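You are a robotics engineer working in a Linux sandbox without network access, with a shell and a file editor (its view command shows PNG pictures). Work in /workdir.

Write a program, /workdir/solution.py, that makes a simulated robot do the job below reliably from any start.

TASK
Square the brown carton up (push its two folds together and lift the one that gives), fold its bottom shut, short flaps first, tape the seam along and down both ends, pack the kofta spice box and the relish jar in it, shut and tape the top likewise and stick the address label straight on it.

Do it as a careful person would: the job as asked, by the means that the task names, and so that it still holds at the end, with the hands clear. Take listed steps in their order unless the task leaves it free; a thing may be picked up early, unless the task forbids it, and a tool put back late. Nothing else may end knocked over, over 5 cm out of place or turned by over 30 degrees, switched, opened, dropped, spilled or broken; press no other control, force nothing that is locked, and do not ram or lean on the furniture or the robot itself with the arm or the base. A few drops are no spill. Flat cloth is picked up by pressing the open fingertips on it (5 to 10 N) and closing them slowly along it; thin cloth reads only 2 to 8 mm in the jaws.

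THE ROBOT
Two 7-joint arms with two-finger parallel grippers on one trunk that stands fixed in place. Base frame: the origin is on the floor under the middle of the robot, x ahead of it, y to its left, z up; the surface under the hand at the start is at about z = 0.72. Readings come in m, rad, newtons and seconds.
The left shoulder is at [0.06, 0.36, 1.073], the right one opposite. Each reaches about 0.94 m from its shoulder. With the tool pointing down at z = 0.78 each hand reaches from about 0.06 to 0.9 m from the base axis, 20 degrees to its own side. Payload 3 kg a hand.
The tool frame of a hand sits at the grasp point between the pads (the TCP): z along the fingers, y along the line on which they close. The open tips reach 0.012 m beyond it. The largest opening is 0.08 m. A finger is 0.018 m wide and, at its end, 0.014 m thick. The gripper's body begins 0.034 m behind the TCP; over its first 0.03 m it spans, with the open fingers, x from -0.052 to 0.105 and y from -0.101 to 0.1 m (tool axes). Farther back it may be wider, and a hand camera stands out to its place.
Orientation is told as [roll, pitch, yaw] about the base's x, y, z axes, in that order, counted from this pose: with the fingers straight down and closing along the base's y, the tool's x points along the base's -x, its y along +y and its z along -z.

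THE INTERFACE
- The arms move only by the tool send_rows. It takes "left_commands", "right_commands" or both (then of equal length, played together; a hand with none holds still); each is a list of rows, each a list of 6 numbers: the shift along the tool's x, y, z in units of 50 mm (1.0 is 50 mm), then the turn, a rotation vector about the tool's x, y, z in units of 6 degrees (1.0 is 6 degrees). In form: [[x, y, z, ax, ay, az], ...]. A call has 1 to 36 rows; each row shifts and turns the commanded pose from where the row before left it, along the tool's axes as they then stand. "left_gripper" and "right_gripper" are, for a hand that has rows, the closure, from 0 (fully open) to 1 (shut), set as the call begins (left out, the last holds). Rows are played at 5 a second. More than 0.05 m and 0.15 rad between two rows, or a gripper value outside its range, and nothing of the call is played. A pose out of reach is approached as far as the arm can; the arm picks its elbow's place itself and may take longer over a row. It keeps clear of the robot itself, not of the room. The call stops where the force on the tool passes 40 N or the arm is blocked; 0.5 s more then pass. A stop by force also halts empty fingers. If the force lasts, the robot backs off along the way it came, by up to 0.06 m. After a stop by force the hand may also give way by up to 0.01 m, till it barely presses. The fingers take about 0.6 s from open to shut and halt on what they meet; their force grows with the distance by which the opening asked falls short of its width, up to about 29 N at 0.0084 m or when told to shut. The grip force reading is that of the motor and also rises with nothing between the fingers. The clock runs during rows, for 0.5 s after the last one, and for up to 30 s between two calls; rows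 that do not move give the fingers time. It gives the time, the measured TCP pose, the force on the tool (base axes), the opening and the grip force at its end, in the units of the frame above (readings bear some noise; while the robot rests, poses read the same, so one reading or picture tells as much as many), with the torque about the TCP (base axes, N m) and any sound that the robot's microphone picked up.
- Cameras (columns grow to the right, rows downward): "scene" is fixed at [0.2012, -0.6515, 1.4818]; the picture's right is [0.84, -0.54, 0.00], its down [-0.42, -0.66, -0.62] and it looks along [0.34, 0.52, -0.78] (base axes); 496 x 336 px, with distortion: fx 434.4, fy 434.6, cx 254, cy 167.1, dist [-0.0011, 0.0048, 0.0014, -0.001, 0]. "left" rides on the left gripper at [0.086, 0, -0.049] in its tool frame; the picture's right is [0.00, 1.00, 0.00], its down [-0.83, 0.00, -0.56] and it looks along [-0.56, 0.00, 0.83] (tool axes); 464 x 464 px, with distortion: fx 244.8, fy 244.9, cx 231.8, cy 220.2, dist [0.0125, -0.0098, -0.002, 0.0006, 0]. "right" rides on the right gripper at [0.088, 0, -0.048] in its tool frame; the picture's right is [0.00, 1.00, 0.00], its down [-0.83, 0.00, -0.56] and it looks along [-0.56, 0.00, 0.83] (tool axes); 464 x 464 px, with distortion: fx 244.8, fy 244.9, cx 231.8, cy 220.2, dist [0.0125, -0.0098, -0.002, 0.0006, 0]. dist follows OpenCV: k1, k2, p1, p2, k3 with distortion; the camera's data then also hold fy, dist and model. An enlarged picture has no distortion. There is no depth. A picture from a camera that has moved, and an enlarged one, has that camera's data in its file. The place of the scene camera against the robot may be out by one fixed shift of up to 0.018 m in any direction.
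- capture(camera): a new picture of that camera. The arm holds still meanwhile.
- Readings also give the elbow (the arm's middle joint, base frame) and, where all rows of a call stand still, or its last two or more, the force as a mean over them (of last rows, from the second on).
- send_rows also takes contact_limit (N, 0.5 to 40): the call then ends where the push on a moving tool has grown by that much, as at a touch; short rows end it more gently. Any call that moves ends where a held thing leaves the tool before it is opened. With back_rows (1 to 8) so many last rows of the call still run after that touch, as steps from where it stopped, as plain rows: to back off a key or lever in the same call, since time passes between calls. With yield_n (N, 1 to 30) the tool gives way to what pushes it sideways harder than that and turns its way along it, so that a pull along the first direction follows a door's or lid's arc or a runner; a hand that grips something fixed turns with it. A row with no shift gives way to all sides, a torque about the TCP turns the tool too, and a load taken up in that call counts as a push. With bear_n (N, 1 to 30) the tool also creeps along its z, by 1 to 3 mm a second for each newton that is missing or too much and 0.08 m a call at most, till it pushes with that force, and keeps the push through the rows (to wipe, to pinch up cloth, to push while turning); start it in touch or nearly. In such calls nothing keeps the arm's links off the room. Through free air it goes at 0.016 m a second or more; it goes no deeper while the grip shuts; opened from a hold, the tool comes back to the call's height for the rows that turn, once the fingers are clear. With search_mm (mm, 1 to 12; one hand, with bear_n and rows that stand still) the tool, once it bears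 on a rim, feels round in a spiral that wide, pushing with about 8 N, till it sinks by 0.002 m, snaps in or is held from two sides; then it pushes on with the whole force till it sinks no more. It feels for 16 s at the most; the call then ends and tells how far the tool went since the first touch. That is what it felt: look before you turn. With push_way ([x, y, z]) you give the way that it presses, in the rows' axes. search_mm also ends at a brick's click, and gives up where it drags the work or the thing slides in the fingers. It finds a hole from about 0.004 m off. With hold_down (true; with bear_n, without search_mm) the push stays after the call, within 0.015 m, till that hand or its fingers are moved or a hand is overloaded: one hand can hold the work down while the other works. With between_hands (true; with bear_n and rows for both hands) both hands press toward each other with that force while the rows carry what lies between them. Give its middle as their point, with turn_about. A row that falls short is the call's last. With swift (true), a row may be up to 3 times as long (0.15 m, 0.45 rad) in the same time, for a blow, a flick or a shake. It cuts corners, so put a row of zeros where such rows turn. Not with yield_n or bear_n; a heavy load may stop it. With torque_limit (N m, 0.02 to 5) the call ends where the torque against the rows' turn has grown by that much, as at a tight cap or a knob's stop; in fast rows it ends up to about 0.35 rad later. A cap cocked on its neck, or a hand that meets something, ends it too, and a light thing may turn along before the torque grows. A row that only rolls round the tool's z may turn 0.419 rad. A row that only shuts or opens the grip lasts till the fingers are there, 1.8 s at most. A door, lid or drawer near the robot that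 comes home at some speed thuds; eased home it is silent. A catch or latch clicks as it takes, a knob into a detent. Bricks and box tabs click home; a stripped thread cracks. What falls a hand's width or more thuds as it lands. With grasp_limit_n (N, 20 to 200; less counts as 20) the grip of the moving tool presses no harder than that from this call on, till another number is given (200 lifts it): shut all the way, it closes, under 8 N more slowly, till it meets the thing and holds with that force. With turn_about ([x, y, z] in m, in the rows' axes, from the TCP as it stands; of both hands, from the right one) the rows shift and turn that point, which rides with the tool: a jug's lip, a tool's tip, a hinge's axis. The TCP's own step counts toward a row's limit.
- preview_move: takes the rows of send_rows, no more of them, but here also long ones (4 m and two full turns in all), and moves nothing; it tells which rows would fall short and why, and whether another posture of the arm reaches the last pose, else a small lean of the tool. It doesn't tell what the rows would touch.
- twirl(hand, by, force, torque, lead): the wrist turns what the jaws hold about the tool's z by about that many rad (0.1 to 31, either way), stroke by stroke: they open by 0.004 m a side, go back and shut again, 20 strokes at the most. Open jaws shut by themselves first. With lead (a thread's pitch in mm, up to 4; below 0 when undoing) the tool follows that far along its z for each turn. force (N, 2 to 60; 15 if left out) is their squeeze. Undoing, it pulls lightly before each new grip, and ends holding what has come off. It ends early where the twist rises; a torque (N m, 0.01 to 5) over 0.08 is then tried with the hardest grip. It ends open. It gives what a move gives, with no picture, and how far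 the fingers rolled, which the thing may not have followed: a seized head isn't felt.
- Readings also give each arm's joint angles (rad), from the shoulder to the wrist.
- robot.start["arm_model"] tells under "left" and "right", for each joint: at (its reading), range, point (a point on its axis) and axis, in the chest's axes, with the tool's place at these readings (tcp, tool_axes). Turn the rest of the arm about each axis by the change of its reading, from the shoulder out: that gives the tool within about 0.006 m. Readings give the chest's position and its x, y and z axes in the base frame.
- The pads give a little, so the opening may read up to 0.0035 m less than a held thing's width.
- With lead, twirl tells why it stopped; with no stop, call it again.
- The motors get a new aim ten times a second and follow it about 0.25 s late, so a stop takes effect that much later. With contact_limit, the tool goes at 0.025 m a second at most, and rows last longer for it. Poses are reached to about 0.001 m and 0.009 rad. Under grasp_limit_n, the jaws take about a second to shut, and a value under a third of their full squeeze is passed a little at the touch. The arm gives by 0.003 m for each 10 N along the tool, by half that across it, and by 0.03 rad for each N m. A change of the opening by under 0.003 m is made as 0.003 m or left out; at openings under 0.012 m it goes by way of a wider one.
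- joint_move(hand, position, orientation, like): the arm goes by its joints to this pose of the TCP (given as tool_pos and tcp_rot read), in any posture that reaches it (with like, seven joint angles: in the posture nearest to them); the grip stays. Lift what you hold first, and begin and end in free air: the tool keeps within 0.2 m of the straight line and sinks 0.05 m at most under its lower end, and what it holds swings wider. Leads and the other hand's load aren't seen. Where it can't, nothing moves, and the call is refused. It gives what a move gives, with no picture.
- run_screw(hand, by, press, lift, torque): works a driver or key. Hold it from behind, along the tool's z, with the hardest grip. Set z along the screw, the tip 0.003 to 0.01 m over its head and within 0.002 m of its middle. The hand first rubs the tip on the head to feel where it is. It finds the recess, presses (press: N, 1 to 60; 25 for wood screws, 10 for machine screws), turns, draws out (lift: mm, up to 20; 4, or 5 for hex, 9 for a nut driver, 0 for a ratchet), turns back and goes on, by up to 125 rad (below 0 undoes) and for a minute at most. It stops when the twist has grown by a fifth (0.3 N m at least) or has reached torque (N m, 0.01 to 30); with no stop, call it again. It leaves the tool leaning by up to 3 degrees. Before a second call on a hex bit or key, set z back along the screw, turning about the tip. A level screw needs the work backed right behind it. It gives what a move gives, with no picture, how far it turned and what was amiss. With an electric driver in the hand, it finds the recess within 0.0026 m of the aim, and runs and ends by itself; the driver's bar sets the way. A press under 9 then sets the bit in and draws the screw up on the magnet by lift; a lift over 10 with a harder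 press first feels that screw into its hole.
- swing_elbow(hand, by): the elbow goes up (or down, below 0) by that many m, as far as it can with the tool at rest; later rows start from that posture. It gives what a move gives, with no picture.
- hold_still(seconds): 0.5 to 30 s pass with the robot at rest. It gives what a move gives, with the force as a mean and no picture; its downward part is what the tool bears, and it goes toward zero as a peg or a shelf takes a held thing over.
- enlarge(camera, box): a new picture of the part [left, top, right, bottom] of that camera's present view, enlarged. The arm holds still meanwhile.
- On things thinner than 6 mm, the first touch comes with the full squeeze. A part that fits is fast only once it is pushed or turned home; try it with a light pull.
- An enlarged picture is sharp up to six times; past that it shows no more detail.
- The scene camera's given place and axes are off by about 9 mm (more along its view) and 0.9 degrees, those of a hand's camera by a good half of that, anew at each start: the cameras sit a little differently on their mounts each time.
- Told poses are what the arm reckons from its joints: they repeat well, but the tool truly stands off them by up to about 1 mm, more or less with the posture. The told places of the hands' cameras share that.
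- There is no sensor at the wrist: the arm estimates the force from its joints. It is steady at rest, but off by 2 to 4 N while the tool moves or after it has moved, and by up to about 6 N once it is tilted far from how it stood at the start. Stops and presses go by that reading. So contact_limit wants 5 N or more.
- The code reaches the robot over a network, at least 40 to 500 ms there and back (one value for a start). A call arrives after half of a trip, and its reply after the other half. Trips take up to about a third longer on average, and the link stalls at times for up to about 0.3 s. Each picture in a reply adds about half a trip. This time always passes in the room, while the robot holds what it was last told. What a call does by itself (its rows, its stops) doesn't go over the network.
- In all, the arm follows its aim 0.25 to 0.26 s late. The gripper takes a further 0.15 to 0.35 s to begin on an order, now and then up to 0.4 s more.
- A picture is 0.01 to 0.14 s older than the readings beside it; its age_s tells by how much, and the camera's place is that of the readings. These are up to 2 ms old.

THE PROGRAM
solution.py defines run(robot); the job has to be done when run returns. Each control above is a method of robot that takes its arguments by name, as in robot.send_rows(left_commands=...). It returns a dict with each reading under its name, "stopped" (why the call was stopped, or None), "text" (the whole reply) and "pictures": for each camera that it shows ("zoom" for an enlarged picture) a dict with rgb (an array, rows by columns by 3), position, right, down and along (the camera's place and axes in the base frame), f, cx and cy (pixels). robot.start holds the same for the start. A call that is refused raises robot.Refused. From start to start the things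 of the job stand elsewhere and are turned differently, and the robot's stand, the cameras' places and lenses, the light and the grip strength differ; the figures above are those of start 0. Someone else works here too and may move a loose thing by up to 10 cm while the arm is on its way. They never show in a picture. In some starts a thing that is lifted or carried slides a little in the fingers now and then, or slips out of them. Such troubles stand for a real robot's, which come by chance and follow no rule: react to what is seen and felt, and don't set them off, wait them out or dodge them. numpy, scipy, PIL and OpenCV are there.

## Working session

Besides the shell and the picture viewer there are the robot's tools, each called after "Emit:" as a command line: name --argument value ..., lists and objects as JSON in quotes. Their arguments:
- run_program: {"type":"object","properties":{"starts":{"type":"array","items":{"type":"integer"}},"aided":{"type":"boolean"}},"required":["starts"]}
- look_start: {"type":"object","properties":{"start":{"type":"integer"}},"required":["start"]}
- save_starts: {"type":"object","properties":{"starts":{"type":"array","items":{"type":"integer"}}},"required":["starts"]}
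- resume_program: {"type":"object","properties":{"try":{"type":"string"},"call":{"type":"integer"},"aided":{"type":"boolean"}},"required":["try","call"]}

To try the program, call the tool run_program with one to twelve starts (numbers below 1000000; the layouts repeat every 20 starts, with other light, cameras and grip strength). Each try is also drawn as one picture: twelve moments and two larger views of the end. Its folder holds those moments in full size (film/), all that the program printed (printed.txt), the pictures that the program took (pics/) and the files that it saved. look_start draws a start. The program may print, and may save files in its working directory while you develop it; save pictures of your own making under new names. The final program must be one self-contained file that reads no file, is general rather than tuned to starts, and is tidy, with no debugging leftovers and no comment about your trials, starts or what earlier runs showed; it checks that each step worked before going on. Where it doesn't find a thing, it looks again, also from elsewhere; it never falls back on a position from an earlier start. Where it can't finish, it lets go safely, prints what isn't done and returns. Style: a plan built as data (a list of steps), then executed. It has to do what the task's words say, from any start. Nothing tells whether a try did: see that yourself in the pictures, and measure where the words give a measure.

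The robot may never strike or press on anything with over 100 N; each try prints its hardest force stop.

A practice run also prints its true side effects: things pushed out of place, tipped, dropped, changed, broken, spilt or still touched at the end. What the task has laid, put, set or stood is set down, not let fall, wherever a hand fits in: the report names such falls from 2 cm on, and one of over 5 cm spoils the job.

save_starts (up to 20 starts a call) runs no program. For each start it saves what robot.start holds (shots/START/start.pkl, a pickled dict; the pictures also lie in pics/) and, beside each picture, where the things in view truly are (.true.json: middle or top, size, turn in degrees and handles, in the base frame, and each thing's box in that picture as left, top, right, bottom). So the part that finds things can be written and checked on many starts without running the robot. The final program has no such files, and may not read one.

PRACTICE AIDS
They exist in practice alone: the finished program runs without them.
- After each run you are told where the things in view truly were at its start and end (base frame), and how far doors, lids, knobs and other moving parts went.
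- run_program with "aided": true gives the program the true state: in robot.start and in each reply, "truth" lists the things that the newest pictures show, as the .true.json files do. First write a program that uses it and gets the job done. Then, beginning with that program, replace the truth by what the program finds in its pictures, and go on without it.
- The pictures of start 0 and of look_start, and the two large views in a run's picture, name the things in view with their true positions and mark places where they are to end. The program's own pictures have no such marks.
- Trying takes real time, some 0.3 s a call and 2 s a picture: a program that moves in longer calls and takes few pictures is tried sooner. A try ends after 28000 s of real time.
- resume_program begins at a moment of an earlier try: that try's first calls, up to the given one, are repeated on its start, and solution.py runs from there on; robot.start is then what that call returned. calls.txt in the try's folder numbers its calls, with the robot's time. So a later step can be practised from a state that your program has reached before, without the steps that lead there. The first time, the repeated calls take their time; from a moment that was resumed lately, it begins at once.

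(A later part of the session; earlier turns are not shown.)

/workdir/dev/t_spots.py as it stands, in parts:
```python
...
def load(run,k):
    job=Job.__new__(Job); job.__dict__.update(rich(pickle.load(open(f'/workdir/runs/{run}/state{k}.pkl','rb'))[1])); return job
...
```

```bash
cd /workdir/dev; cat lg.sh; grep -n "^==" ../runs/099_start90/log.txt; awk '/^== 4/,/^== 5.*call 10[0-9]|^== 6.*call 11/' ../runs/099_start90/log.txt | cut -c1-230 | head -70
```

```text
#!/bin/bash
# lg.sh [dir-pattern] [from step] [to step]
cd /workdir/runs; d=$(ls -d ${1:-}*_start* 2>/dev/null | tail -1); [ -d "$1" ] && d=$1; echo $d
awk -v a=${2:-0} -v b=${3:-99} '/^== /{k=$2} k>=a&&k<=b' $d/log.txt | grep -v -E "^ +look|watch:|^[0-9]+ [0-9]+s rise:" | sed -E 's/<action:[0-9]+//; s/ -0( |$)/ 0\1/g; s/ -0( |$)/ 0\1/g; s/ (label|gun|leaflet)=\([^)]*\)(\[[^]]*\])?//g' | cut -c1-${W:-210}
1:== 0 look over the table (call 0)
20:== 1 make room (call 18)
57:== 2 lay the flat carton clear (call 50)
71:== 3 square the carton up (call 62)
91:== 4 stand it bottom up (call 80)
105:== 5 true its corners (call 92)
116:== 6 fold the bottom's short flaps (call 100)
129:== 5 true its corners (call 111)
138:== 6 fold the bottom's short flaps (call 119)
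151:== 6 fold the bottom's short flaps (call 130)
== 4 stand it bottom up (call 80)
81 177s stand_up:1494<action:2080 |L 412 -280 997 F 0 -0 -2 w39.7 e11 |R 450 -520 1080 F 0 -1 1 w80.0 e-0 | = 
82 180s stand_up:1495<action:2080 |L 434 -280 873 F 0 -1 -2 w39.7 e-0 | = 
83 182s stand_up:1496<action:2080 |L 434 -281 892 F -0 -2 4 w14.6 e-1 | c 547 -247 722 y-90 t0 w78 b 0 0 0 -17 t 0 0 0 0 
84 186s stand_up:1500<action:2080 |L 524 -279 1024 F 1 -1 -1 w3.2 e16 | c 398 -241 864 y-89 t72 w76 b 0 0 0 -18 t 0 0 1 0 
85 190s stand_up:1501<action:2080 |L 638 -160 1003 F 1 -2 -1 w3.2 e15 | c 512 -121 842 y-90 t72 w76 b 0 0 0 -18 t 0 0 1 0 
86 193s set_down:1365<stand_up:1502 |L 638 -160 988 F 0 -2 -0 w3.2 e15 | c 503 -118 845 y-89 t79 w74 b 0 0 0 -11 t -1 0 1 0  STOP stopped in row 9 (left hand): the force on the tool changed by as much as was asked; the c
87 195s release:1355<set_down:1366 |L 638 -160 988 F 0 -1 -1 w32.2 e15 | c 508 -116 845 y-90 t82 w74 b 0 0 0 -11 t -1 0 1 0 
88 196s rise:797<watch:1201 |L 638 -160 1017 F 1 -2 -2 w32.2 e15 | c 542 -115 846 y-90 t90 w74 b 0 0 0 -12 t -1 0 1 1 
89 198s watch:1203<measure_standing:1218 |L 440 -39 1128 F 2 1 -0 w80.0 e-0 |R 515 -323 1127 F 1 0 0 w80.0 e-4 | = 
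   drift left -0.1 0.7 1.2 0.86
   look v090l watch:1204<measure_standing:1218
   look v091r watch:1204<measure_standing:1218
   cpu 6s  carton=(0.617,-0.136,-90)[1,1,-0] label=(0.696,0.029,0)[1,-1,0] gun=(0.564,-0.654,10)[1,2,-0] leaflet=(0.852,-0.308,0) jar=(0.610,0.180,0)[0,0] box=(0.460,0.120,90)[-1,-0,0] sh 75 fl 1 0 -10 1 | c 542 -115 846 y-90 t90 
== 5 true its corners (call 92)
93 211s true_up:1511<action:2080 |L 529 26 877 F -0 -2 -1 w25.3 e-4 |R 703 -292 876 F 2 -0 -1 w25.9 e2 | = 
94 215s true_up:1512<action:2080 |L 540 -20 877 F -3 3 -2 w26.1 e-3 |R 693 -260 879 F 3 -22 6 w26.2 e2 | c 538 -140 849 y-89 t90 w89 b 0 0 0 -12 t 4 0 1 0 
95 217s true_up:1513<action:2080 |L 526 12 877 F 1 -2 -2 w25.3 e-3 |R 706 -279 875 F 3 -1 -1 w25.3 e2 | c 540 -127 846 y-88 t90 w82 b 0 0 0 -12 t 2 0 1 -0 
96 218s rise:797<watch:1201 |L 526 11 1019 F 1 -1 -1 w25.3 e-2 |R 706 -279 1017 F 1 -0 0 w25.3 e3 | = 
97 222s watch:1203<measure_standing:1218 |L 497 -16 1129 F 3 0 -1 w80.0 e1 |R 571 -298 1128 F 2 -2 1 w79.5 e-1 | = 
   drift left 0.5 -0.3 1.6 0.72
   look v098l watch:1204<measure_standing:1218
   drift right -2.0 1.4 0.6 0.53
   look v099r watch:1204<measure_standing:1218
   cpu 5s  carton=(0.615,-0.136,-88)[1,-1,0] label=(0.696,0.029,0)[2,-2,1] gun=(0.564,-0.654,10)[1,2,-0] leaflet=(0.852,-0.308,0) jar=(0.610,0.180,0)[0,0] box=(0.460,0.120,90)[-1,-0,0] sh 82 fl 2 0 -12 0 | c 540 -127 846 y-88 t90 
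== 6 fold the bottom's short flaps (call 100)
101 231s fold_short_flaps_together:1528<action:2080 |L 610 24 955 F 1 -1 -1 w0.0 e0 |R 622 -294 952 F 1 -2 0 w0.0 e-0 | = 
102 236s fold_short_flaps_together:1530<action:2080 |L 614 -46 928 F -0 1 -0 w0.0 e2 |R 622 -223 933 F 4 -4 5 w0.2 e0 | c 508 -143 846 y-66 t90 w63 b 20 53 -7 -34 t 1 0 1 1  STOP stopped in row 22 (right hand): the force on the to
!! TROUBLE Trouble('stopped in row 22 (right hand): the force on the tool passed its limit at 44 N (the readings are from after the stop); the commanded pose is now the measured one') 772
103 238s rise:797<let_go:1924 |L 615 -47 1030 F 1 -1 -3 w0.0 e1 | c 516 -126 846 y-71 t90 w68 b 6 38 -1 -16 t 1 0 0 1 
104 240s rise:797<let_go:1924 |R 623 -223 1028 F 0 -1 -0 w0.0 e0 | c 516 -121 846 y-70 t90 w68 b 6 26 -1 -16 t 1 0 0 1 
105 244s park:1146<take_stock:1936 |L 399 248 1082 F 4 -1 0 w0.0 e-11 |R 450 -520 1079 F 1 -1 1 w0.0 e-3 | = 
106 245s take_posture:814<untwist:1153 |L 400 250 1080 F 2 -1 -1 w0.0 e0 | = 
107 246s take_posture:814<untwist:1153 |R 450 -520 1079 F -0 -1 1 w0.0 e-1 | = 
108 249s watch:1203<measure_standing:1218 |L 495 -16 1128 F 2 -1 -1 w79.8 e1 |R 572 -300 1127 F 0 0 -1 w80.0 e-2 | = 
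   look v109l watch:1204<measure_standing:1218
   look v110r watch:1204<measure_standing:1218
   cpu 4s  carton=(0.592,-0.124,-70)[0,-1,0] label=(0.696,0.029,0)[2,-2,1] gun=(0.564,-0.654,10)[1,2,-0] leaflet=(0.852,-0.308,0) jar=(0.610,0.180,0)[0,0] box=(0.460,0.120,90)[-1,-0,0] sh 68 fl -1 27 -16 6 | c 516 -121 846 y-70 t9
== 5 true its corners (call 111)
112 258s true_up:1511<action:2080 |L 453 3 876 F 1 -0 -4 w25.6 e-3 |R 733 -251 876 F 1 -1 -0 w25.8 e13 | = 
113 262s true_up:1512<action:2080 |L 481 -44 876 F -1 2 -2 w25.8 e-3 |R 706 -204 876 F 2 -4 -1 w25.9 e13 | c 525 -159 846 y-68 t90 w95 b 6 26 -1 -16 t 1 0 0 1 
114 264s true_up:1513<action:2080 |L 456 -20 876 F 0 -0 -0 w25.6 e-3 |R 730 -229 876 F 1 -2 -0 w25.8 e14 | c 522 -154 846 y-68 t90 w90 b 6 26 -1 -16 t 1 0 0 1 
115 266s rise:797<watch:1201 |L 456 -20 1017 F 2 -1 -3 w25.6 e-3 |R 730 -230 1017 F -0 -3 -2 w25.8 e13 | = 
116 270s watch:1203<measure_standing:1218 |L 472 -3 1127 F 3 -2 -1 w80.0 e-1 |R 549 -288 1128 F 0 1 -0 w80.0 e-4 | = 
   look v117l watch:1204<measure_standing:1218
   look v118r watch:1204<measure_standing:1218
   cpu 3s  carton=(0.593,-0.126,-68)[1,-0,-0] label=(0.696,0.029,0)[2,-2,1] gun=(0.564,-0.654,10)[1,2,-0] leaflet=(0.852,-0.308,0) jar=(0.610,0.180,0)[0,0] box=(0.460,0.120,90)[-1,-0,0] sh 90 fl -1 27 -15 6 | c 522 -154 846 y-68 t
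== 6 fold the bottom's short flaps (call 119)
```

View /workdir/runs/099_start90/film.png

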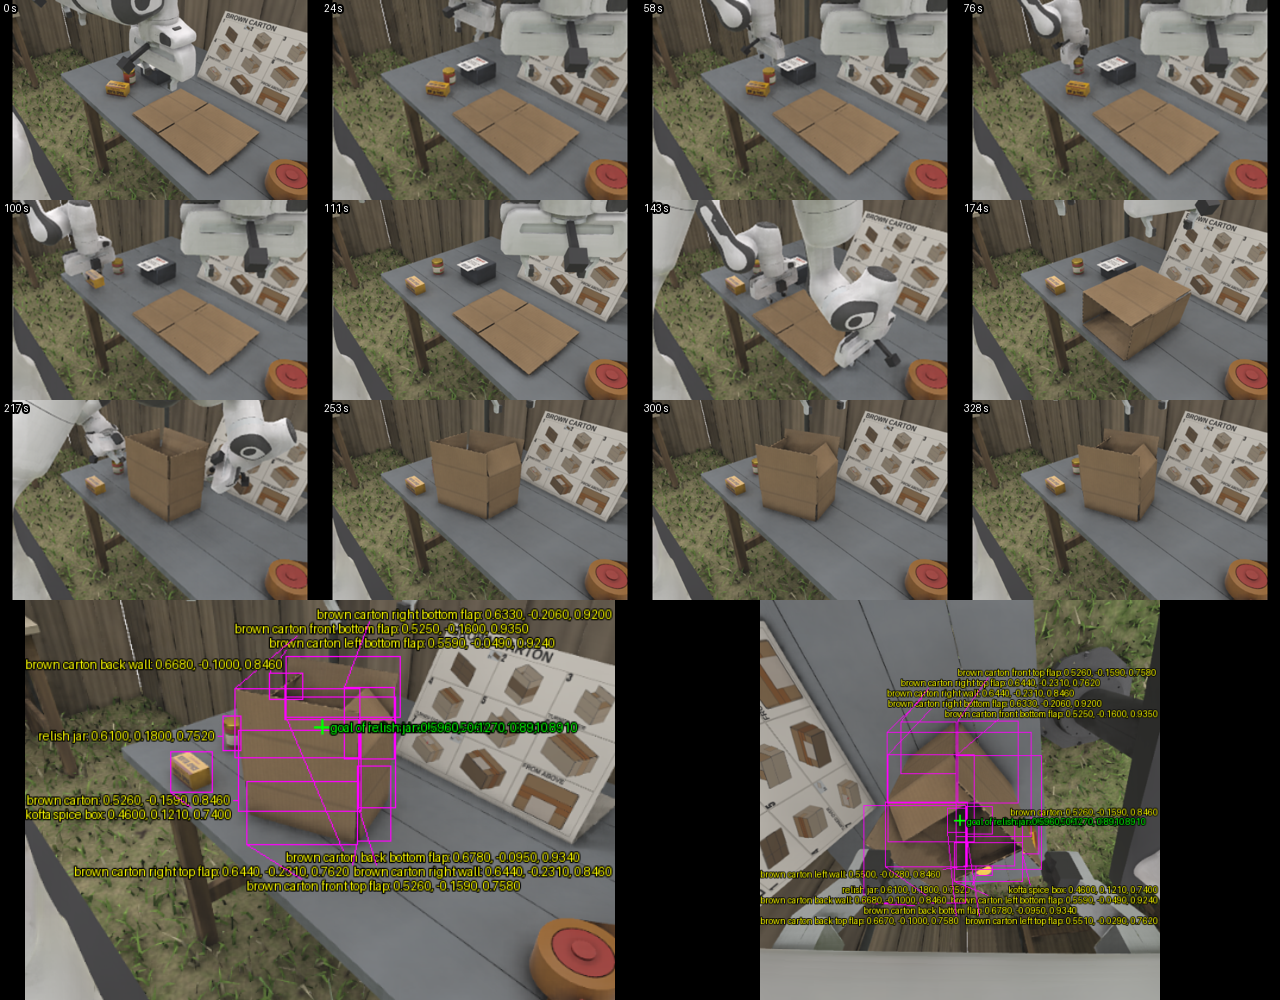

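```bash
cd /workdir/dev; awk '/^== 6.*call 119/,0' ../runs/099_start90/log.txt | grep -v -E "look|watch|park|posture" | cut -c1-250 | head -30; cat > t_stand.py <<'EOF'
from lib import *
import os
def _rich(x):
    if isinstance(x,tuple) and len(x)==2 and isinstance(x[0],str): return tuple(_rich(x[1])) if x[0]=='tuple' else {'Place':Place,'Pose':Pose,'Block':Block}[x[0]](*x[1])
    if isinstance(x,list): return [_rich(v) for v in x]
    if isinstance(x,dict): return {k:_rich(v) for k,v in x.items()}
    return x
for d in sorted(glob.glob('/workdir/runs/*_start*')):
    if d[14:17]<sys.argv[1] or not os.path.exists(d+'/state5.pkl'): continue
    S=[_rich(pickle.load(open(d+f'/state{k}.pkl','rb'))[1]) if os.path.exists(d+f'/state{k}.pkl') else None for k in (5,6,7)]
    g=S[0]['spots']['stand']; o=[]
    for s in S:
        if s: p=s['places']['carton']; o.append(f"{(p.x-g.x)*1000:4.0f} {(p.y-g.y)*1000:4.0f} y{p.yaw:.0f} sh{s['shear']:.0f} {np.round(s['flaps'])}")
    print(d[14:],np.round(g[:2],2),' | '.join(o))
EOF
python t_stand.py 098
```

```text
== 6 fold the bottom's short flaps (call 119)
120 277s fold_short_flaps_together:1528<action:2080 |L 535 21 953 F -0 -2 -3 w0.0 e-3 |R 653 -274 954 F 1 0 -2 w0.0 e7 | = 
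121 283s fold_short_flaps_together:1530<action:2080 |L 567 -46 922 F 1 2 1 w0.0 e-4 |R 632 -210 918 F -1 -7 6 w0.3 e8 | c 526 -159 846 y-66 t90 w84 b 60 76 -6 -23 t 1 0 -1 3  STOP stopped in row 26 (right hand): the force on the tool passed its limit
!! TROUBLE Trouble('stopped in row 26 (right hand): the force on the tool passed its limit at 42 N (the readings are from after the stop); the commanded pose is now the measured one') 772
122 285s rise:797<let_go:1924 |L 565 -47 1028 F -1 -1 -4 w0.0 e-4 | c 526 -158 846 y-66 t90 w84 b 30 76 -1 -23 t 1 0 -1 3 
123 286s rise:797<let_go:1924 |R 631 -209 1028 F 1 -2 -0 w0.0 e6 | c 523 -152 846 y-65 t90 w84 b 30 41 -1 -17 t 1 0 -1 2 
   cpu 3s  carton=(0.595,-0.129,-65)[1,-2,0] label=(0.696,0.029,0)[2,-2,1] gun=(0.564,-0.654,10)[1,2,-0] leaflet=(0.852,-0.308,0) jar=(0.610,0.180,0)[0,0] box=(0.460,0.120,90)[-1,-0,0] sh 84 fl -1 42 -17 31 | c 523 -152 846 y-65 t90 w84 b 30 41 -1 -1
== 6 fold the bottom's short flaps (call 130)
131 303s fold_short_flaps_together:1528<action:2080 |L 527 14 953 F 2 -1 -2 w0.0 e-3 |R 662 -273 953 F 1 -0 -2 w0.0 e7 | = 
132 309s fold_short_flaps_together:1530<action:2080 |L 561 -51 917 F -1 1 4 w0.0 e-4 |R 639 -214 914 F 4 -5 5 w9.9 e7 | c 528 -163 846 y-66 t90 w88 b 73 81 -1 -18 t 1 0 0 1  STOP stopped in row 29 (right hand): the force on the tool passed its limit 
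!! TROUBLE Trouble('stopped in row 29 (right hand): the force on the tool passed its limit at 45 N (the readings are from after the stop); the commanded pose is now the measured one') 772
133 311s rise:797<let_go:1924 |L 561 -52 1028 F 1 -1 -2 w0.0 e-3 | c 529 -165 846 y-65 t90 w89 b 36 81 -1 -17 t 1 0 0 1 
134 312s rise:797<let_go:1924 |R 638 -213 1028 F -1 -1 -1 w0.0 e6 | c 526 -159 846 y-65 t90 w88 b 36 45 -1 -16 t 1 0 0 1 
   cpu 5s  carton=(0.596,-0.131,-65)[2,-1,0] label=(0.696,0.029,0)[2,-2,1] gun=(0.564,-0.654,10)[1,2,-0] leaflet=(0.852,-0.308,0) jar=(0.610,0.180,0)[0,0] box=(0.460,0.120,90)[-1,-0,0] sh 88 fl -1 46 -17 37 | c 526 -159 846 y-65 t90 w88 b 36 45 -1 -1
098_start60 [ 0.52 -0.14]   61   20 y-90 sh76 [ 2.  0. -9.  1.] |   63   20 y-89 sh89 [ -0.   1. -11.   1.] |   61   19 y-88 sh89 [ -1.  60. -13.  60.]
098_start61 [ 0.52 -0.14]   60   19 y-91 sh77 [  1.   0. -10.   1.] |   61   18 y-88 sh90 [  0.   0. -12.   1.] |   54   17 y-86 sh87 [ -1.  60. -15.  58.]
098_start62 [ 0.48 -0.16]   62   18 y-90 sh78 [ 1.  1. -9.  2.] |   63   18 y-89 sh91 [  0.   1. -12.   1.] |   55   17 y-87 sh87 [ -0.  60. -16.  60.]
098_start63 [ 0.5  -0.16]    4   26 y-89 sh71 [ 3.  1. -3. -0.] |    4   26 y-88 sh90 [ 2.  1. -3.  1.] |    2   25 y-86 sh89 [ 1. 60. -4. 62.]
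098_start65 [ 0.54 -0.12]   10   23 y-89 sh73 [ 3.  2. -7.  0.] |   13   21 y-88 sh90 [-0.  0. -6.  1.] |   11   20 y-87 sh89 [-1. 60. -7. 62.]
098_start68 [ 0.48 -0.18]    3   25 y-90 sh72 [8. 1. 1. 0.] |   -0   27 y-88 sh89 [ 2.  0. -1.  0.] |   -1   29 y-87 sh89 [-0. 62.  0. 60.]
098_start71 [ 0.46 -0.16]   61   18 y-90 sh77 [  0.   1. -11.   0.] |   63   19 y-89 sh91 [ -1.   0. -11.   1.] |   56   19 y-87 sh87 [ -2.  60. -13.  60.]
098_start74 [ 0.52 -0.14]    4   25 y-90 sh72 [-0.  0.  1.  1.] |    5   26 y-89 sh91 [-1.  0.  1.  1.] |   -0   26 y-87 sh88 [-1. 60.  1. 60.]
098_start76 [ 0.6  -0.06]    4   23 y-90 sh72 [ 2. -2. -0. -0.] |    5   24 y-88 sh89 [ 1.  0. -0. -0.] |   -2   23 y-87 sh88 [-2. 62.  0. 60.]
099_start82 [ 0.48 -0.16]   76   22 y-90 sh76 [  2.   2. -12.   0.] |   77   21 y-89 sh90 [ -0.   0. -14.   0.] |   73   21 y-87 sh88 [ -1.  62. -16.  62.]
099_start84 [ 0.5  -0.18]    2   19 y-90 sh77 [-0.  0. -8.  1.] |    2   19 y-89 sh92 [-0.  1. -8.  1.] |    8   19 y-87 sh88 [ -0.  62. -10.  62.]
099_start86 [ 0.58 -0.12]   64   21 y-90 sh75 [  2.   1. -11.  -0.] |   64   17 y-89 sh90 [ -1.  -0. -12.   0.] |   59   16 y-86 sh86 [ -0.  60. -17.  60.]
099_start88 [ 0.48 -0.18]   62   22 y-90 sh74 [  3.   1. -12.   1.] |   62   25 y-89 sh90 [ -0.  -0. -13.   2.] |   52   26 y-86 sh86 [ -0.  60. -18.  62.]
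099_start89 [ 0.58 -0.14]    4   28 y-90 sh69 [-0.  1. -5.  0.] |    6   27 y-89 sh90 [-0.  0. -5.  1.] |   -3   25 y-87 sh87 [-1. 60. -6. 60.]
099_start90 [ 0.56 -0.16]   57   24 y-90 sh75 [  1.   0. -10.   1.] |   55   24 y-88 sh82 [  2.   0. -12.   0.]
099_start91 [ 0.48 -0.14]   -1   25 y-90 sh73 [-1.  0. -8.  1.] |   -0   23 y-89 sh91 [-1. -1. -8.  2.] |   -4   22 y-87 sh87 [ -1.  60. -11.  58.]
099_start92 [ 0.58 -0.12]    4   22 y-91 sh73 [-0.  0. -8.  1.] |    6   24 y-90 sh90 [ 0.  1. -8.  1.] |    7   25 y-88 sh88 [  0.  60. -11.  60.]
099_start93 [ 0.54 -0.16]    6   25 y-89 sh72 [-0.  1. -5.  0.] |    7   26 y-88 sh91 [-1.  0. -3.  1.] |   10   26 y-86 sh87 [-1. 60. -6. 60.]
```

```bash
cd /workdir/runs; for d in 099_start8[24689] 099_start9[123] 098_start6[0358]; do echo $d; awk '/^== 4/,/^== 5/' $d/log.txt | grep -E "stand_up|release|rise" | tail -4 | sed -E 's/<[a-z_]+:[0-9]+//; s/ t -?[0-9]+ .*STOP/ STOP/; s/STOP.*/STOP/' | cut -c1-150; done
```

```text
099_start82
80 163s stand_up:1501 |L 558 -161 1002 F -0 1 -3 w3.3 e14 | c 432 -125 845 y-90 t71 w78 b 0 0 0 -19 t 0 0 1 0 
81 165s set_down:1365 |L 558 -160 990 F 1 -1 0 w3.3 e14 | c 426 -122 843 y-89 t76 w76 b 0 0 0 -14 STOP
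82 167s release:1355 |L 558 -161 990 F 0 -1 0 w32.3 e14 | c 431 -120 844 y-89 t79 w76 b 0 0 0 -14 t 0 0 1 0 
83 168s rise:797 |L 558 -161 1016 F -0 1 -1 w32.3 e14 | c 478 -119 847 y-90 t90 w76 b 0 0 0 -14 t 0 0 1 1 
099_start84
70 178s stand_up:1501 |L 578 -180 1003 F 0 -2 -3 w3.2 e19 | c 447 -149 850 y-90 t74 w78 b 0 0 0 -15 t 0 0 1 0 
71 182s set_down:1365 |L 578 -179 962 F 1 -1 2 w3.2 e19 | c 428 -144 846 y-89 t89 w76 b 0 0 0 -1 t 0 0 3 0 
72 184s release:1355 |L 579 -179 961 F 0 -1 -1 w32.2 e20 | c 427 -144 846 y-90 t90 w77 b 0 0 0 -9 t 0 0 2 0 
73 186s rise:797 |L 579 -178 1018 F 0 -2 -1 w32.2 e19 | = 
099_start86
90 219s stand_up:1501 |L 657 -120 1002 F -0 -1 -0 w3.2 e17 | c 530 -83 841 y-90 t72 w76 b 0 0 0 -18 t 0 0 0 0 
91 221s set_down:1365 |L 658 -120 992 F 3 -0 0 w3.2 e17 | c 523 -81 843 y-90 t78 w75 b 0 0 0 -12 STOP
92 223s release:1355 |L 658 -120 992 F 3 -0 -0 w32.0 e17 | c 530 -81 845 y-90 t80 w75 b 0 0 0 -13 t 0 0 0 0 
93 224s rise:797 |L 658 -120 1016 F 1 1 0 w32.0 e17 | c 568 -80 846 y-90 t90 w75 b 0 0 0 -13 t 0 0 0 1 
099_start88
55 126s stand_up:1501 |L 557 -181 1003 F -0 -0 1 w3.2 e16 | c 432 -143 841 y-90 t71 w76 b 0 0 0 -19 t 0 0 1 0 
56 128s set_down:1365 |L 557 -181 990 F 0 1 2 w3.2 e16 | c 422 -140 844 y-89 t78 w74 b 0 0 0 -12 STOP
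57 130s release:1355 |L 557 -181 990 F 1 0 0 w32.2 e16 | c 429 -139 845 y-90 t81 w74 b 0 0 0 -13 t -1 0 1 0 
58 131s rise:797 |L 557 -181 1017 F 0 -0 -0 w32.2 e16 | c 467 -138 846 y-90 t90 w74 b 0 0 0 -13 t -1 0 1 1 
099_start89
70 150s stand_up:1501 |L 656 -142 1002 F -1 -1 -1 w3.2 e19 | c 521 -91 863 y-90 t80 w72 b 0 0 0 -10 t 0 0 1 0 
71 154s set_down:1365 |L 657 -140 962 F -1 -1 5 w3.2 e19 | c 511 -86 847 y-90 t90 w70 b 0 0 0 -1 t 0 0 3 -0 
72 156s release:1355 |L 656 -141 961 F -1 -2 2 w32.3 e19 | c 510 -85 846 y-90 t90 w69 b 0 0 0 -6 t 0 0 2 -0 
73 157s rise:797 |L 656 -141 1018 F -1 -2 -0 w32.3 e18 | = 
099_start91
85 179s stand_up:1501 |L 556 -140 1002 F 1 -1 0 w3.1 e11 | c 427 -94 846 y-90 t76 w71 b 0 0 0 -14 t -1 1 1 0 
86 182s set_down:1365 |L 556 -139 968 F 1 -0 1 w3.1 e12 | c 409 -92 847 y-90 t90 w72 b 0 0 0 -1 STOP
87 184s release:1355 |L 557 -140 968 F 2 -1 0 w32.2 e11 | c 406 -92 846 y-90 t90 w72 b 0 0 0 -9 t -1 1 2 0 
88 185s rise:797 |L 556 -139 1017 F 2 -2 -1 w32.2 e11 | = 
099_start92
85 189s stand_up:1501 |L 656 -121 1000 F -2 -3 0 w3.2 e14 | c 529 -79 842 y-90 t74 w73 b 0 0 1 -16 t 0 0 1 0  *label 739 25 801 y-68 t0
86 192s set_down:1365 |L 657 -121 967 F -1 -1 5 w3.2 e14 | c 510 -76 846 y-90 t90 w72 b 0 0 1 -1 STOP
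87 194s release:1355 |L 657 -121 967 F -2 -1 2 w32.2 e14 | c 508 -75 846 y-90 t90 w72 b 0 0 1 -9 t 0 0 2 0 
88 196s rise:797 |L 657 -121 1017 F -3 -3 2 w32.2 e14 | = 
099_start93
70 159s stand_up:1501 |L 618 -160 1003 F -0 2 -2 w3.2 e19 | c 479 -114 869 y-90 t81 w73 b 0 0 1 -8 t 0 0 1 0 
71 163s set_down:1365 |L 618 -160 962 F 0 -0 2 w3.2 e19 | c 471 -112 847 y-89 t89 w72 b 0 0 1 -1 t 0 0 2 0 
72 166s release:1355 |L 618 -160 962 F -1 0 0 w32.2 e20 | c 473 -111 846 y-90 t90 w72 b 0 0 1 -4 t 0 0 2 0 
73 167s rise:797 |L 618 -159 1018 F 1 0 -1 w32.2 e19 | = 
098_start60
70 154s stand_up:1487 |L 598 -140 1003 F -1 -3 1 w3.1 e12 | c 471 -104 846 y-90 t72 w76 b 0 0 0 -18 t 0 0 1 0 
71 155s set_down:1351 |L 599 -139 985 F 1 -2 2 w3.1 e12 | c 462 -102 844 y-90 t79 w76 b 0 0 0 -12 STOP
72 157s release:1341 |L 598 -140 985 F 1 -1 2 w32.2 e12 | c 468 -102 845 y-90 t81 w75 b 0 0 0 -12 t 0 0 1 0 
73 158s rise:797 |L 598 -141 1018 F 2 -2 1 w32.2 e12 | c 505 -102 846 y-90 t90 w75 b 0 0 0 -12 t 0 0 1 1 
098_start63
70 146s stand_up:1487 |L 578 -159 1002 F -1 -1 -2 w3.3 e11 | c 440 -111 870 y-90 t82 w71 b 0 0 0 -7 t 0 0 1 0 
71 148s set_down:1351 |L 578 -159 960 F -0 0 1 w3.3 e11 | c 432 -109 846 y-90 t90 w71 b 0 0 0 -1 t 0 0 2 0 
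72 150s release:1341 |L 578 -159 960 F -0 -0 1 w32.2 e11 | c 432 -109 846 y-90 t90 w71 b 0 0 0 -4 t 0 0 1 0 
73 151s rise:797 |L 578 -159 1016 F -1 -2 -2 w32.2 e11 | = 
098_start65
80 189s stand_up:1487 |L 619 -120 1002 F -1 -1 -0 w3.2 e14 | c 484 -78 863 y-90 t79 w74 b 0 0 1 -11 t 0 0 1 0 
81 191s set_down:1351 |L 618 -120 961 F 1 0 2 w3.2 e14 | c 472 -76 846 y-90 t88 w73 b 0 0 1 -2 t 0 0 2 0 
82 194s release:1341 |L 618 -120 961 F 1 0 1 w32.2 e14 | c 475 -76 846 y-90 t90 w73 b 0 0 1 -7 t 0 0 2 0 
83 195s rise:797 |L 619 -120 1017 F -1 -1 0 w32.2 e14 | = 
098_start68
55 128s stand_up:1487 |L 558 -180 1002 F -2 0 -1 w3.2 e17 | c 416 -132 879 y-90 t87 w71 b 0 0 0 -3 t 0 0 1 0 
56 130s set_down:1351 |L 558 -180 962 F -0 0 3 w3.2 e17 | c 413 -131 846 y-90 t90 w71 b 0 0 0 0 t 0 0 1 0 
57 133s release:1341 |L 558 -180 962 F 0 -1 -0 w32.4 e17 | = 
58 134s rise:797 |L 559 -180 1017 F -1 0 0 w32.4 e16 | = 
```

```bash
cd /workdir/dev; W=200 ./lg.sh 099_start89 10 10 | head -30; W=200 ./lg.sh 099_start92 10 10 | head -12; grep -h "out of reach" ../runs/099_start89/log.txt | head -1 | cut -c1-600;  W=200 ./lg.sh 099_start88 9 10 | grep -B3 -A3 "\*gun"
```

```text
099_start89
== 10 turn it upright (call 170)
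171 385s turn_over:1558 |L 648 -32 1111 F 1 -1 1 w48.0 e8 |R 486 -283 1112 F -1 -1 1 w48.0 e4 | = left hand out of reach, approached as far as the arm can: row 5 (row 5: the arm is stretched; short by
!! TROUBLE Trouble('left hand out of reach, approached as far as the arm can: row 5 (row 5: the arm is stretched; short by 0.006 m and 0.105 rad)') 772
172 390s park:1146<take_stock:1936 |L 399 250 1078 F 0 -1 0 w48.0 e-9 |R 449 -521 1080 F 0 0 1 w48.0 e12 | = 
173 391s take_posture:814<untwist:1153 |L 400 250 1080 F 1 -2 0 w48.0 e-0 | = 
174 392s take_posture:814<untwist:1153 |R 450 -521 1080 F 1 -1 2 w48.0 e-0 | = 
   drift right 0.3 1.4 -1.1 0.20
   cpu 1s  carton=(0.562,-0.149,16)[0,-0,-0] jar=(0.612,0.163,0)[1,-1] box=(0.461,0.149,90)[0,-1,0] sh 88 fl 84 91 87 91 | c 544 -74 846 y-164 t90 w87 t 0 0 1 1
== 10 turn it upright (call 178)
179 401s turn_over:1558 |L 501 -55 851 F 2 1 -1 w48.0 e4 |R 556 -263 850 F -3 -4 2 w48.0 e4 | = 
180 402s turn_over:1561 |L 501 -56 850 F 2 0 -1 w48.0 e4 |R 555 -263 850 F -3 -4 2 w48.0 e4 | = 
181 403s turn_over:1562 |L 506 -72 850 F -1 10 3 w48.0 e5 |R 551 -249 850 F 0 -16 2 w48.0 e5 | c 545 -76 846 y-165 t90 w87 t 0 0 0 1 
182 407s turn_over:1563 |L 581 -48 883 F 0 9 -2 w48.0 e6 |R 618 -228 883 F -2 -14 1 w48.0 e2 | c 580 -64 842 y84 t90 w87 t 0 0 0 1 
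183 409s turn_over:1564 |L 581 -49 874 F 1 0 0 w48.0 e6 |R 618 -229 873 F -3 -5 1 w48.0 e2 | c 580 -64 834 y-77 t91 w87 t 0 0 0 1  STOP stopped in row 7 (left hand): the force on the tool changed by a
184 410s turn_over:1565 |L 578 -32 871 F 1 -2 -2 w48.0 e6 |R 621 -241 870 F -2 -2 2 w48.0 e2 | c 581 -67 834 y-78 t93 w87 t 0 0 0 1 
185 413s turn_over:1561 |L 542 -40 853 F 2 -1 -1 w48.0 e4 |R 583 -249 853 F -3 -2 1 w48.0 e7 | = 
186 415s turn_over:1562 |L 547 -55 853 F -2 13 2 w47.4 e3 |R 580 -235 855 F -2 -16 4 w48.6 e8 | c 584 -62 834 y-80 t92 w87 t 0 0 0 1 
187 418s turn_over:1563 |L 555 -53 820 F -6 11 0 w48.6 e10 |R 606 -229 823 F 4 -15 1 w48.6 e3 | c 539 -74 782 y14 t88 w87 t 0 0 0 1 
188 421s turn_over:1564 |L 555 -53 810 F 1 0 -1 w48.0 e10 |R 606 -230 812 F -2 -4 2 w48.0 e3 | c 539 -72 772 y14 t90 w88 t 0 0 0 1  STOP stopped in row 8 (left hand): the force on the tool changed by 
189 422s turn_over:1565 |L 552 -37 808 F 2 -2 0 w48.0 e10 |R 607 -243 808 F -2 -2 1 w48.0 e3 | = 
190 426s turn_over:1567 |L 533 -32 1039 F 1 0 -2 w48.0 e1 |R 589 -258 1039 F -4 -4 3 w48.0 e6 | = 
   cpu 5s  carton=(0.561,-0.146,14)[1,-1,0] jar=(0.612,0.163,0)[1,-1] box=(0.461,0.149,90)[0,-1,0] sh 93 fl 2 0 1 1 | c 539 -72 772 y14 t90 w88 t 0 0 0 1
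099_start92
== 10 turn it upright (call 184)
185 435s turn_over:1558 |L 656 -27 1110 F -1 -2 1 w47.9 e-1 |R 482 -279 1114 F -1 -1 0 w47.9 e-2 | = left hand out of reach, approached as far as the arm can: row 4 (row 4: the arm is stretched; short
!! TROUBLE Trouble('left hand out of reach, approached as far as the arm can: row 4 (row 4: the arm is stretched; short by 0.003 m and 0.07 rad)') 772
186 439s park:1146<take_stock:1936 |L 398 250 1081 F -2 -2 1 w47.9 e-9 |R 450 -520 1080 F 0 -1 0 w47.9 e4 | = 
187 440s take_posture:814<untwist:1153 |L 400 250 1080 F -3 0 1 w47.9 e-1 | = 
188 441s take_posture:814<untwist:1153 |R 450 -520 1080 F 0 -1 0 w47.9 e0 | = 
   cpu 1s  carton=(0.568,-0.145,15)[1,1,-0] jar=(0.641,0.120,0)[1,-1] box=(0.462,0.121,90)[-0,-2,0] sh 88 fl 85 90 94 90 | c 551 -71 846 y-165 t90 w87 t 0 0 1 1
== 10 turn it upright (call 192)
193 451s turn_over:1558 |L 507 -52 850 F 3 -3 0 w47.9 e4 |R 561 -257 850 F -2 -2 -2 w47.9 e5 | = 
194 452s turn_over:1561 |L 507 -52 851 F 3 -3 0 w47.9 e4 |R 561 -257 851 F -2 -2 -2 w47.9 e5 | = 
195 454s turn_over:1562 |L 513 -66 851 F -4 8 4 w47.9 e4 |R 557 -244 850 F 1 -13 -2 w47.9 e5 | c 553 -70 846 y-166 t90 w87 t 0 0 0 1 
171 385s turn_over:1558<action:2080 |L 648 -32 1111 F 1 -1 1 w48.0 e8 |R 486 -283 1112 F -1 -1 1 w48.0 e4 | = left hand out of reach, approached as far as the arm can: row 5 (row 5: the arm is stretched; short by 0.006 m and 0.105 rad)
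165 389s turn_over:1563 |L 503 -92 883 F -4 10 1 w48.1 e2 |R 539 -273 882 F -1 -9 1 w48.1 e-1 | c 502 -107 845 y-75 t90 w87 t -1 0 0 1 
166 391s turn_over:1564 |L 503 -93 871 F -1 0 1 w48.1 e2 |R 539 -274 869 F -2 0 2 w47.8 e-1 | c 502 -108 834 y-79 t92 w87 t 0 0 0 1  STOP stopped in row 8 (left hand): the force on the tool changed by
167 392s turn_over:1565 |L 497 -78 870 F -1 -4 0 w48.1 e2 |R 541 -286 870 F -3 3 2 w47.8 e-1 | c 502 -109 834 y-78 t93 w87 t 0 0 0 1 
168 395s turn_over:1561 |L 461 -86 854 F -2 -1 1 w48.1 e-2 |R 503 -294 853 F -4 3 1 w47.8 e3 | =  *gun 494 -508 749 y7 t0
169 396s turn_over:1562 |L 466 -99 853 F -5 14 6 w47.3 e-2 |R 500 -280 855 F -1 -12 5 w48.4 e4 | c 506 -106 834 y-79 t92 w87 t 0 0 0 1 
170 400s turn_over:1563 |L 449 -102 819 F -10 8 0 w48.4 e10 j5:0.07 |R 545 -260 823 F 7 -6 1 w48.4 e0 | c 440 -127 778 y29 t87 w88 t 0 0 0 1 
171 402s turn_over:1564 |L 450 -103 813 F -2 0 0 w48.1 e11 j5:0.08 |R 546 -260 814 F -2 1 3 w47.8 e0 | c 440 -125 772 y29 t90 w88 t 0 0 0 1  STOP stopped in row 7 (left hand): the force on the tool ch
```

```bash
cd /workdir/dev; cat src/m_close.py src/p_pack.py
```

```text
# ---------------------------------------------------------------- steps: flaps and tape

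def fold_by_edge(job, hand, flap):
    """Takes a long flap by its edge and folds it flat; the push is mostly downward, so the carton stays put."""
    arms, start = job.arms, min(flap.angle, 55)

    def on_edge(angle, push=0.0015):
        return flap.on_edge(angle, hand_axes(flap.out, lean=np.interp(angle, (-20, 0, 60), (33, 25, 35))), push)

    arms.fly(hand, on_edge(start, -0.008).raised(0.05), on_edge(start, -0.008), grip=1, step=0.03, rest=1)
    arms.go(hand, on_edge(start), step=0.005, rest=2)
    arms.go(hand, *map(on_edge, np.arange(start + 3, 60, 3)), step=0.005)
    arms.go(hand, *[flap.on_face(angle, radius, hand_axes(flap.out, lean=38))
                    for angle, radius in ((65, 0.062), (75, 0.05), (85, 0.045), (92, 0.042))], step=0.006, rest=2)


def fold_long_flaps(job):
    """The left hand holds the short flaps down while the right folds one long flap; then it folds the other."""
    arms, carton = job.arms, job.carton
    left, right = job.flap(LEFT_SIDE), job.flap(RIGHT_SIDE)
    holding = tip_at(carton.at(0, 0.03, job.rim - 0.008), hand_axes(carton.across, lean=12))
    arms.fly_both([holding.raised(0.14), Pose(right.hinge + right.out * 0.08 + Z * 0.17, hand_axes(right.out, lean=25))], grips=(0, 1))
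    if left.angle < 25:
        arms.go("left", holding.raised(0.06), step=0.03)
        arms.go("left", holding, step=0.006, rest=2)
        fold_by_edge(job, "right", right)
        arms.go("left", holding.raised(0.04), holding.raised(0.13), step=0.02)
        fold_by_edge(job, "left", left)
    else:
        fold_by_edge(job, "left", left)
        fold_by_edge(job, "right", right)
    arms.go_both([arms.aim[hand].moved(Z * 0.09 + flap.out * 0.02) for hand, flap in zip(HANDS, (left, right))], step=0.015)
    job.measure_standing((45, 85, 45, 85))


def hold_seam(job, along):
    """The left fingers, one on each long flap, press them flat."""
    pose = astride_seam(job.carton, job.rim, along)
    job.arms.fly("left", pose.moved(Z * 0.11 + job.carton.across * 0.03), pose.raised(0.055), grip=0)
    job.arms.go("left", pose, step=0.006, rest=1)


def lay_gun_back(job, spare=0.0):
    """Takes the gun off the carton sideways and carries it back, low over the table but for the height to spare."""
    arms, (_, _, rest) = job.arms, job.held
    start, carton = arms.aim["right"].raised(spare), job.carton
    along, across, _ = (start.p - carton.at()) @ carton.axes
    way_out = max(0, 0.15 + across)
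    beside = start.moved(-carton.across * way_out - carton.along * np.clip(along, 0, way_out))
    arms.go("right", start, beside, *[pose.raised(spare) for pose in skimming(beside, rest)], step=0.035, spin=6)
    set_down(job, rest)


def tape_seam(job):
    """Runs the gun up the far end, along the seam and down the near end, cuts the tape and lays the gun back."""
    arms, carton = job.arms, job.carton
    aside = Pose(carton.at(0, 0.26, job.rim + 0.17), hand_axes(carton.across))
    wall, top = END + ROLLER_RADIUS, CARD / 2 + ROLLER_RADIUS

    def roll(*ways, **options):
        arms.go("right", *[gun_on(carton, job.rim, *way) for way in ways], **options)

    arms.fly_both([astride_seam(carton, job.rim, -0.09).moved(Z * 0.17 + carton.across * 0.06), PARK["right"]], grips=(0, None))
    grasp = take(job, "gun", "right", moving_grasps)
    job.gun_home = job.gun_home or job.places["gun"]
    job.held = ("gun", "right", moving_grasps("gun", job.gun_home)[0])
    handle = handle_in(job.look("right"))
    above = gun_on(carton, job.rim, wall + 0.015, 0.04, 84)
    beside = above.moved(-(carton.across + carton.along) * 0.16)
    arms.go("right", grasp.raised(0.003), *skimming(grasp, beside), step=0.035, spin=6)
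    hold_seam(job, -0.09)
    for pose in (beside, above):
        arms.go("right", pose, step=0.035, rest=1)
        require((np.abs(handle_in(job.look("right")) - handle) < (45, 7)).all(), "the gun has slid in the fingers")
    arms.lift_elbow("right", 0.1)

    roll((wall + 0.012, -0.06, 84), step=0.02)
    roll((wall - 0.009, -0.06, 84), (wall - 0.011, -0.04, 78), (wall - 0.013, -0.02, 74), (wall - 0.014, -0.005, 74), step=0.004, rest=1)
    roll((wall + 0.004, 0, 76), (wall, 0.021, 82), (0.102, 0.021, 85), step=0.005)
    roll((0.102, top - 0.002, 85), (0.082, top - 0.003, 85), step=0.003, rest=1)
    arms.go("left", arms.aim["left"].raised(0.08))
    arms.fly("left", aside)
    roll((0.078, top - 0.004, 60), (0.07, top - 0.005, 50), step=0.005, spin=4)
    roll((0, top - 0.005, 50), (-0.085, top - 0.005, 42), step=0.008)
    hold_seam(job, 0.05)
    roll((-0.11, top - 0.004, 40), (-0.124, top - 0.003, 40), (-0.132, 0.003, 40), (-0.132, -0.008, 40), step=0.004)
    roll((0.006 - wall, -0.006, 38), (0.011 - wall, -0.03, 35), (0.016 - wall, -0.058, 33), step=0.005)
    arms.heard = ""
    roll((0.008 - wall, -0.058, 46), (0.001 - wall, -0.058, 57), spin=3, rest=2)
    roll((-wall - 0.02, -0.058, 50), step=0.015)
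    if "snap" not in arms.heard:
        roll((-wall - 0.02, 0.05, 50), step=0.015)
    arms.go("left", arms.aim["left"].raised(0.12), step=0.03)
    lay_gun_back(job)
    job.note("gun", job.gun_home)
    job.gun_home = None
    views = job.watch(carton.at(z=job.rim), (carton.yaw + 28, carton.yaw - 140))
    job.measure_standing(SHUT, views=views)
    require(tape_shows(views, job.carton, job.rim), "the tape doesn't lie as it should")
    job.seen_done.add(job.rim)


def splay_long_flaps(job):
    """Bends the long flaps outward, to make way for the hand that packs."""
    arms = job.arms
    flaps = job.flap(LEFT_SIDE), job.flap(RIGHT_SIDE)

    def inside(angle, gap=0.0):
        return [flap.on_face(angle, 0.062, hand_axes(flap.out, lean=15), -1, gap) for flap in flaps]

    start = max(flap.angle for flap in flaps)
    arms.fly_both([pose.raised(0.06) for pose in inside(start, 0.012)], grips=(1, 1), rest=2)
    arms.go_both(inside(start, 0.012), step=0.03)
    arms.go_both(*map(inside, np.linspace(start, -100, 11)), step=0.008, rest=1)
    arms.go_both(*map(inside, (-80, -60, -40)), step=0.025)
    job.inside = interior(job.measure_standing((-50, 0, -50, 0)), job.carton)


def fold_short_flap(job, hand, which):
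    """One hand folds a short top flap in, past level, so that it springs back no farther than half way."""
    arms, flap = job.arms, job.flap(which)
    camera_way, start = job.carton.across * (1 if hand == "left" else -1), flap.angle

    def folding(angle, push=0.0015):
        R = turn(np.cross(Z, camera_way), -8) @ hand_axes(camera_way, flap.out, np.clip(90 - angle, 0, 25))
        return flap.on_edge(angle, R, push) if angle < 66 else flap.on_face(angle, np.interp(angle, (105, 120), (0.062, 0.052)), R)

    arms.fly_both([folding(start, -0.008).raised(0.07) if each == hand else PARK[each] for each in HANDS], grips=(1, 1))
    arms.go(hand, folding(start, -0.008), step=0.03, rest=1)
    arms.go(hand, folding(start), step=0.005, rest=2)
    arms.go(hand, *map(folding, np.linspace(start, 120, 40)), step=0.006, rest=2)
    arms.go(hand, *map(folding, (100, 80)), folding(50, -0.01), folding(50, -0.01).raised(0.08), step=0.02)
    job.measure_standing(np.where(np.arange(4) == which, 62, job.flaps))


def raise_long_flaps(job):
    """Both hands stand the splayed long flaps up again."""
    arms = job.arms
    flaps = job.flap(LEFT_SIDE), job.flap(RIGHT_SIDE)

    def outside(angle, gap=0.0):
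        return [flap.beside_edge(angle, gap) for flap in flaps]

    start = min(flap.angle for flap in flaps)
    arms.fly_both([pose.raised(0.1) for pose in outside(start, 0.016)], outside(start, 0.016), grips=(1, 1))
    arms.go_both(*map(outside, np.linspace(start, 5, 12)), step=0.007, rest=2)
    arms.go_both(outside(-20), outside(-40), step=0.02)
    job.measure_standing((-16, 62, -16, 62))

# ---------------------------------------------------------------- steps: packing and labelling

def now_inside(job, name):
    """Whether something new shows in the carton; it then counts as packed."""
    inside = interior(job.measure_standing(), job.carton)
    if changed_area(job.inside, inside) > 0.0005:
        job.inside = inside
        job.seen_done.add(name)
    return name in job.seen_done


def pack(job, name, side):
    """The right hand stands the thing on the carton's floor, against the long wall on that side."""
    arms = job.arms
    arrange(job, name)
    arms.fly("left", ASIDE["left"])
    grasp = take(job, name, "right", packing_grasps)
    out = job.carton.across * side
    half = JAR_RADIUS if name == "jar" else BOX_SIZE[0] / 2
    pose = packing_grasp(name, job.carton.shifted(0, side * (WIDTH / 2 - half - 0.002)), out, FLOOR)
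    inward = pose.moved(-out * 0.009)
    arms.go("right", grasp.raised(0.008), grasp.raised(0.024), grasp.raised(0.2), step=0.035)
    arms.fly("right", inward.raised(0.195), step=0.035, rest=1)
    arms.go("right", inward.raised(0.075), pose.raised(0.05), step=0.02)
    set_down(job, pose)
    arms.go("right", pose.raised(0.05), inward.raised(0.1), step=0.02)
    require(now_inside(job, name), f"the {name} is not in the carton")


def labelling_shift(job):
    """How far the shut carton is to go right and ahead, so that the left arm has room to peel and lay the label."""
    peeling = hand_points([label_pinch(job.places["label"], back) for back in (0, 0.04)], 0.036)

    def worth(shift):
        place = job.carton.shifted(shift[1], -shift[0])
        shut = Block.standing(place, (-END, END), (-SIDE, SIDE), (0, LID - TABLE))
        wrist_room = np.linalg.norm(label_held(place, -0.085, 0.034, 39).wrist - SHOULDER["right"]) - 0.225
        room = min(wrist_room, clearance(peeling, [shut]), clearance(shut.points(), job.blocks_besides("carton")))
        return min(room, 0.02) - 0.05 * sum(shift)

    return max(product(np.arange(0, 0.09, 0.01), repeat=2), key=worth)


def push_aside(job):
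    """The open left fingers push the shut carton by its left wall, then by its near end."""
    arms, carton = job.arms, job.carton
    for way, out, wall in zip(labelling_shift(job), (carton.across, -carton.along), (SIDE, END)):
        if way > 0:
            touch = Pose(carton.at(z=job.rim - 0.018) + out * (wall + 0.011), hand_axes(out, lean=8))
            ready = touch.moved(out * 0.012)
            arms.rise()
            arms.fly_both([ready.raised(0.12), PARK["right"]], (ready, None), grips=(0.15, None))
            arms.go("left", touch.moved(-out * way), step=0.005, rest=1)
            arms.go("left", ready.moved(-out * way))
            carton = Place(*(carton.at() - out * way)[:2], carton.yaw)
    job.measure_standing(SHUT, carton)


def peel_label(job):
    """The left fingers take the label by its overhanging end and peel it off the feeder."""
    arms, label = job.arms, job.places["label"]
    arms.fly_both([tip_at(label.at(-0.1, 0, 0.98), pitched(label.along, 55)), PARK["right"]], grips=(0.55, 1), rest=1)
    label = job.seek("label", [job.look("left")], near=label)
    ready, pinch = label_pinch(label, 0.04), label_pinch(label)
    arms.fly("left", ready.raised(0.1), ready, rest=1)
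    job.confirm("label", "left")
    arms.go("left", pinch, step=0.015, rest=1)
    arms.go("left", grip=1, rest=4)
    job.label_in_hand = True
    arms.go("left", *[pinch.moved(Z * up - label.along * back) for back, up in ((0.005, 0.01), (0.015, 0.03), (0.03, 0.06), (0.05, 0.12))],
            step=0.008, rest=1)
    view = job.look("left")
    job.label_in_hand = not view.share(view.white, label_faces(label)) > 0.5
    require(job.label_in_hand, "the label is still on the feeder")


def lay_label(job):
    """The left hand lays the label's free end on the lid, and lets go once the right pins it down."""
    arms, carton = job.arms, job.carton
    holding = partial(label_held, carton)

    def pinning(up):
        return touching(carton.at(0.022, LABEL_ACROSS - 0.004, LID + up), Z, hand_axes(heading(carton.yaw + 112), lean=-38))

    arms.rise("left", height=1.0)
    arms.fly("left", holding(-0.035, 0.17, 30), holding(-0.035, 0.1, 30), step=0.03, rest=2)
    arms.go("left", *[holding(*way) for way in ((-0.035, 0.06, 30), (-0.045, 0.045, 33), (-0.051, 0.03, 36), (-0.054, 0.018, 39))],
            step=0.006, spin=3, rest=1)
    with suppress(Trouble):
        beside = pinning(0.014).moved(-carton.across * 0.12)
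        arms.fly("right", beside.raised(0.12), beside, pinning(0.014))
        arms.go("right", pinning(-0.002), step=0.0015, contact_limit=8)
    arms.go("left", grip=0.9, rest=3)
    job.label_in_hand = False
    arms.go("left", holding(-0.07, 0.026, 39), holding(-0.085, 0.034, 39), step=0.006)
    arms.go("left", holding(-0.085, 0.1, 45).moved(carton.across * 0.1))
    arms.fly("left", PARK["left"])
    arms.go("right", arms.aim["right"].raised(0.06))


def press_label(job):
    """The right fingertips dab the label on: shut along its middle, then open along its sides."""
    arms, carton = job.arms, job.carton

    def dabbing(along, up):
        return tip_at(carton.at(along, LABEL_ACROSS, LID + up), hand_axes(-carton.along))

    for grip in (1, 0.52):
        arms.fly("right", dabbing(0.037, 0.06), dabbing(0.037, 0.015), grip=grip, rest=2)
        for along in np.arange(0.037, -0.06, -0.016):
            arms.go("right", dabbing(along, 0.008))
            with suppress(Trouble):
                arms.go("right", dabbing(along, -0.002), step=0.0013, rest=1, contact_limit=8)
            arms.go("right", dabbing(along, 0.008))
        arms.go("right", dabbing(-0.059, 0.06))
    views = job.measure_standing(SHUT)
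    on_lid = LABEL._replace(faces=partial(label_faces, z=LID))
    values, found = fit_outline(views, on_lid, job.carton.shifted(-0.014, LABEL_ACROSS), (0.02, 0.02, 10))
    require(found > 0.4 and abs(values[2] - job.carton.yaw) < 6, "the label doesn't lie straight on the lid")
    job.seen_done.add("label")
```

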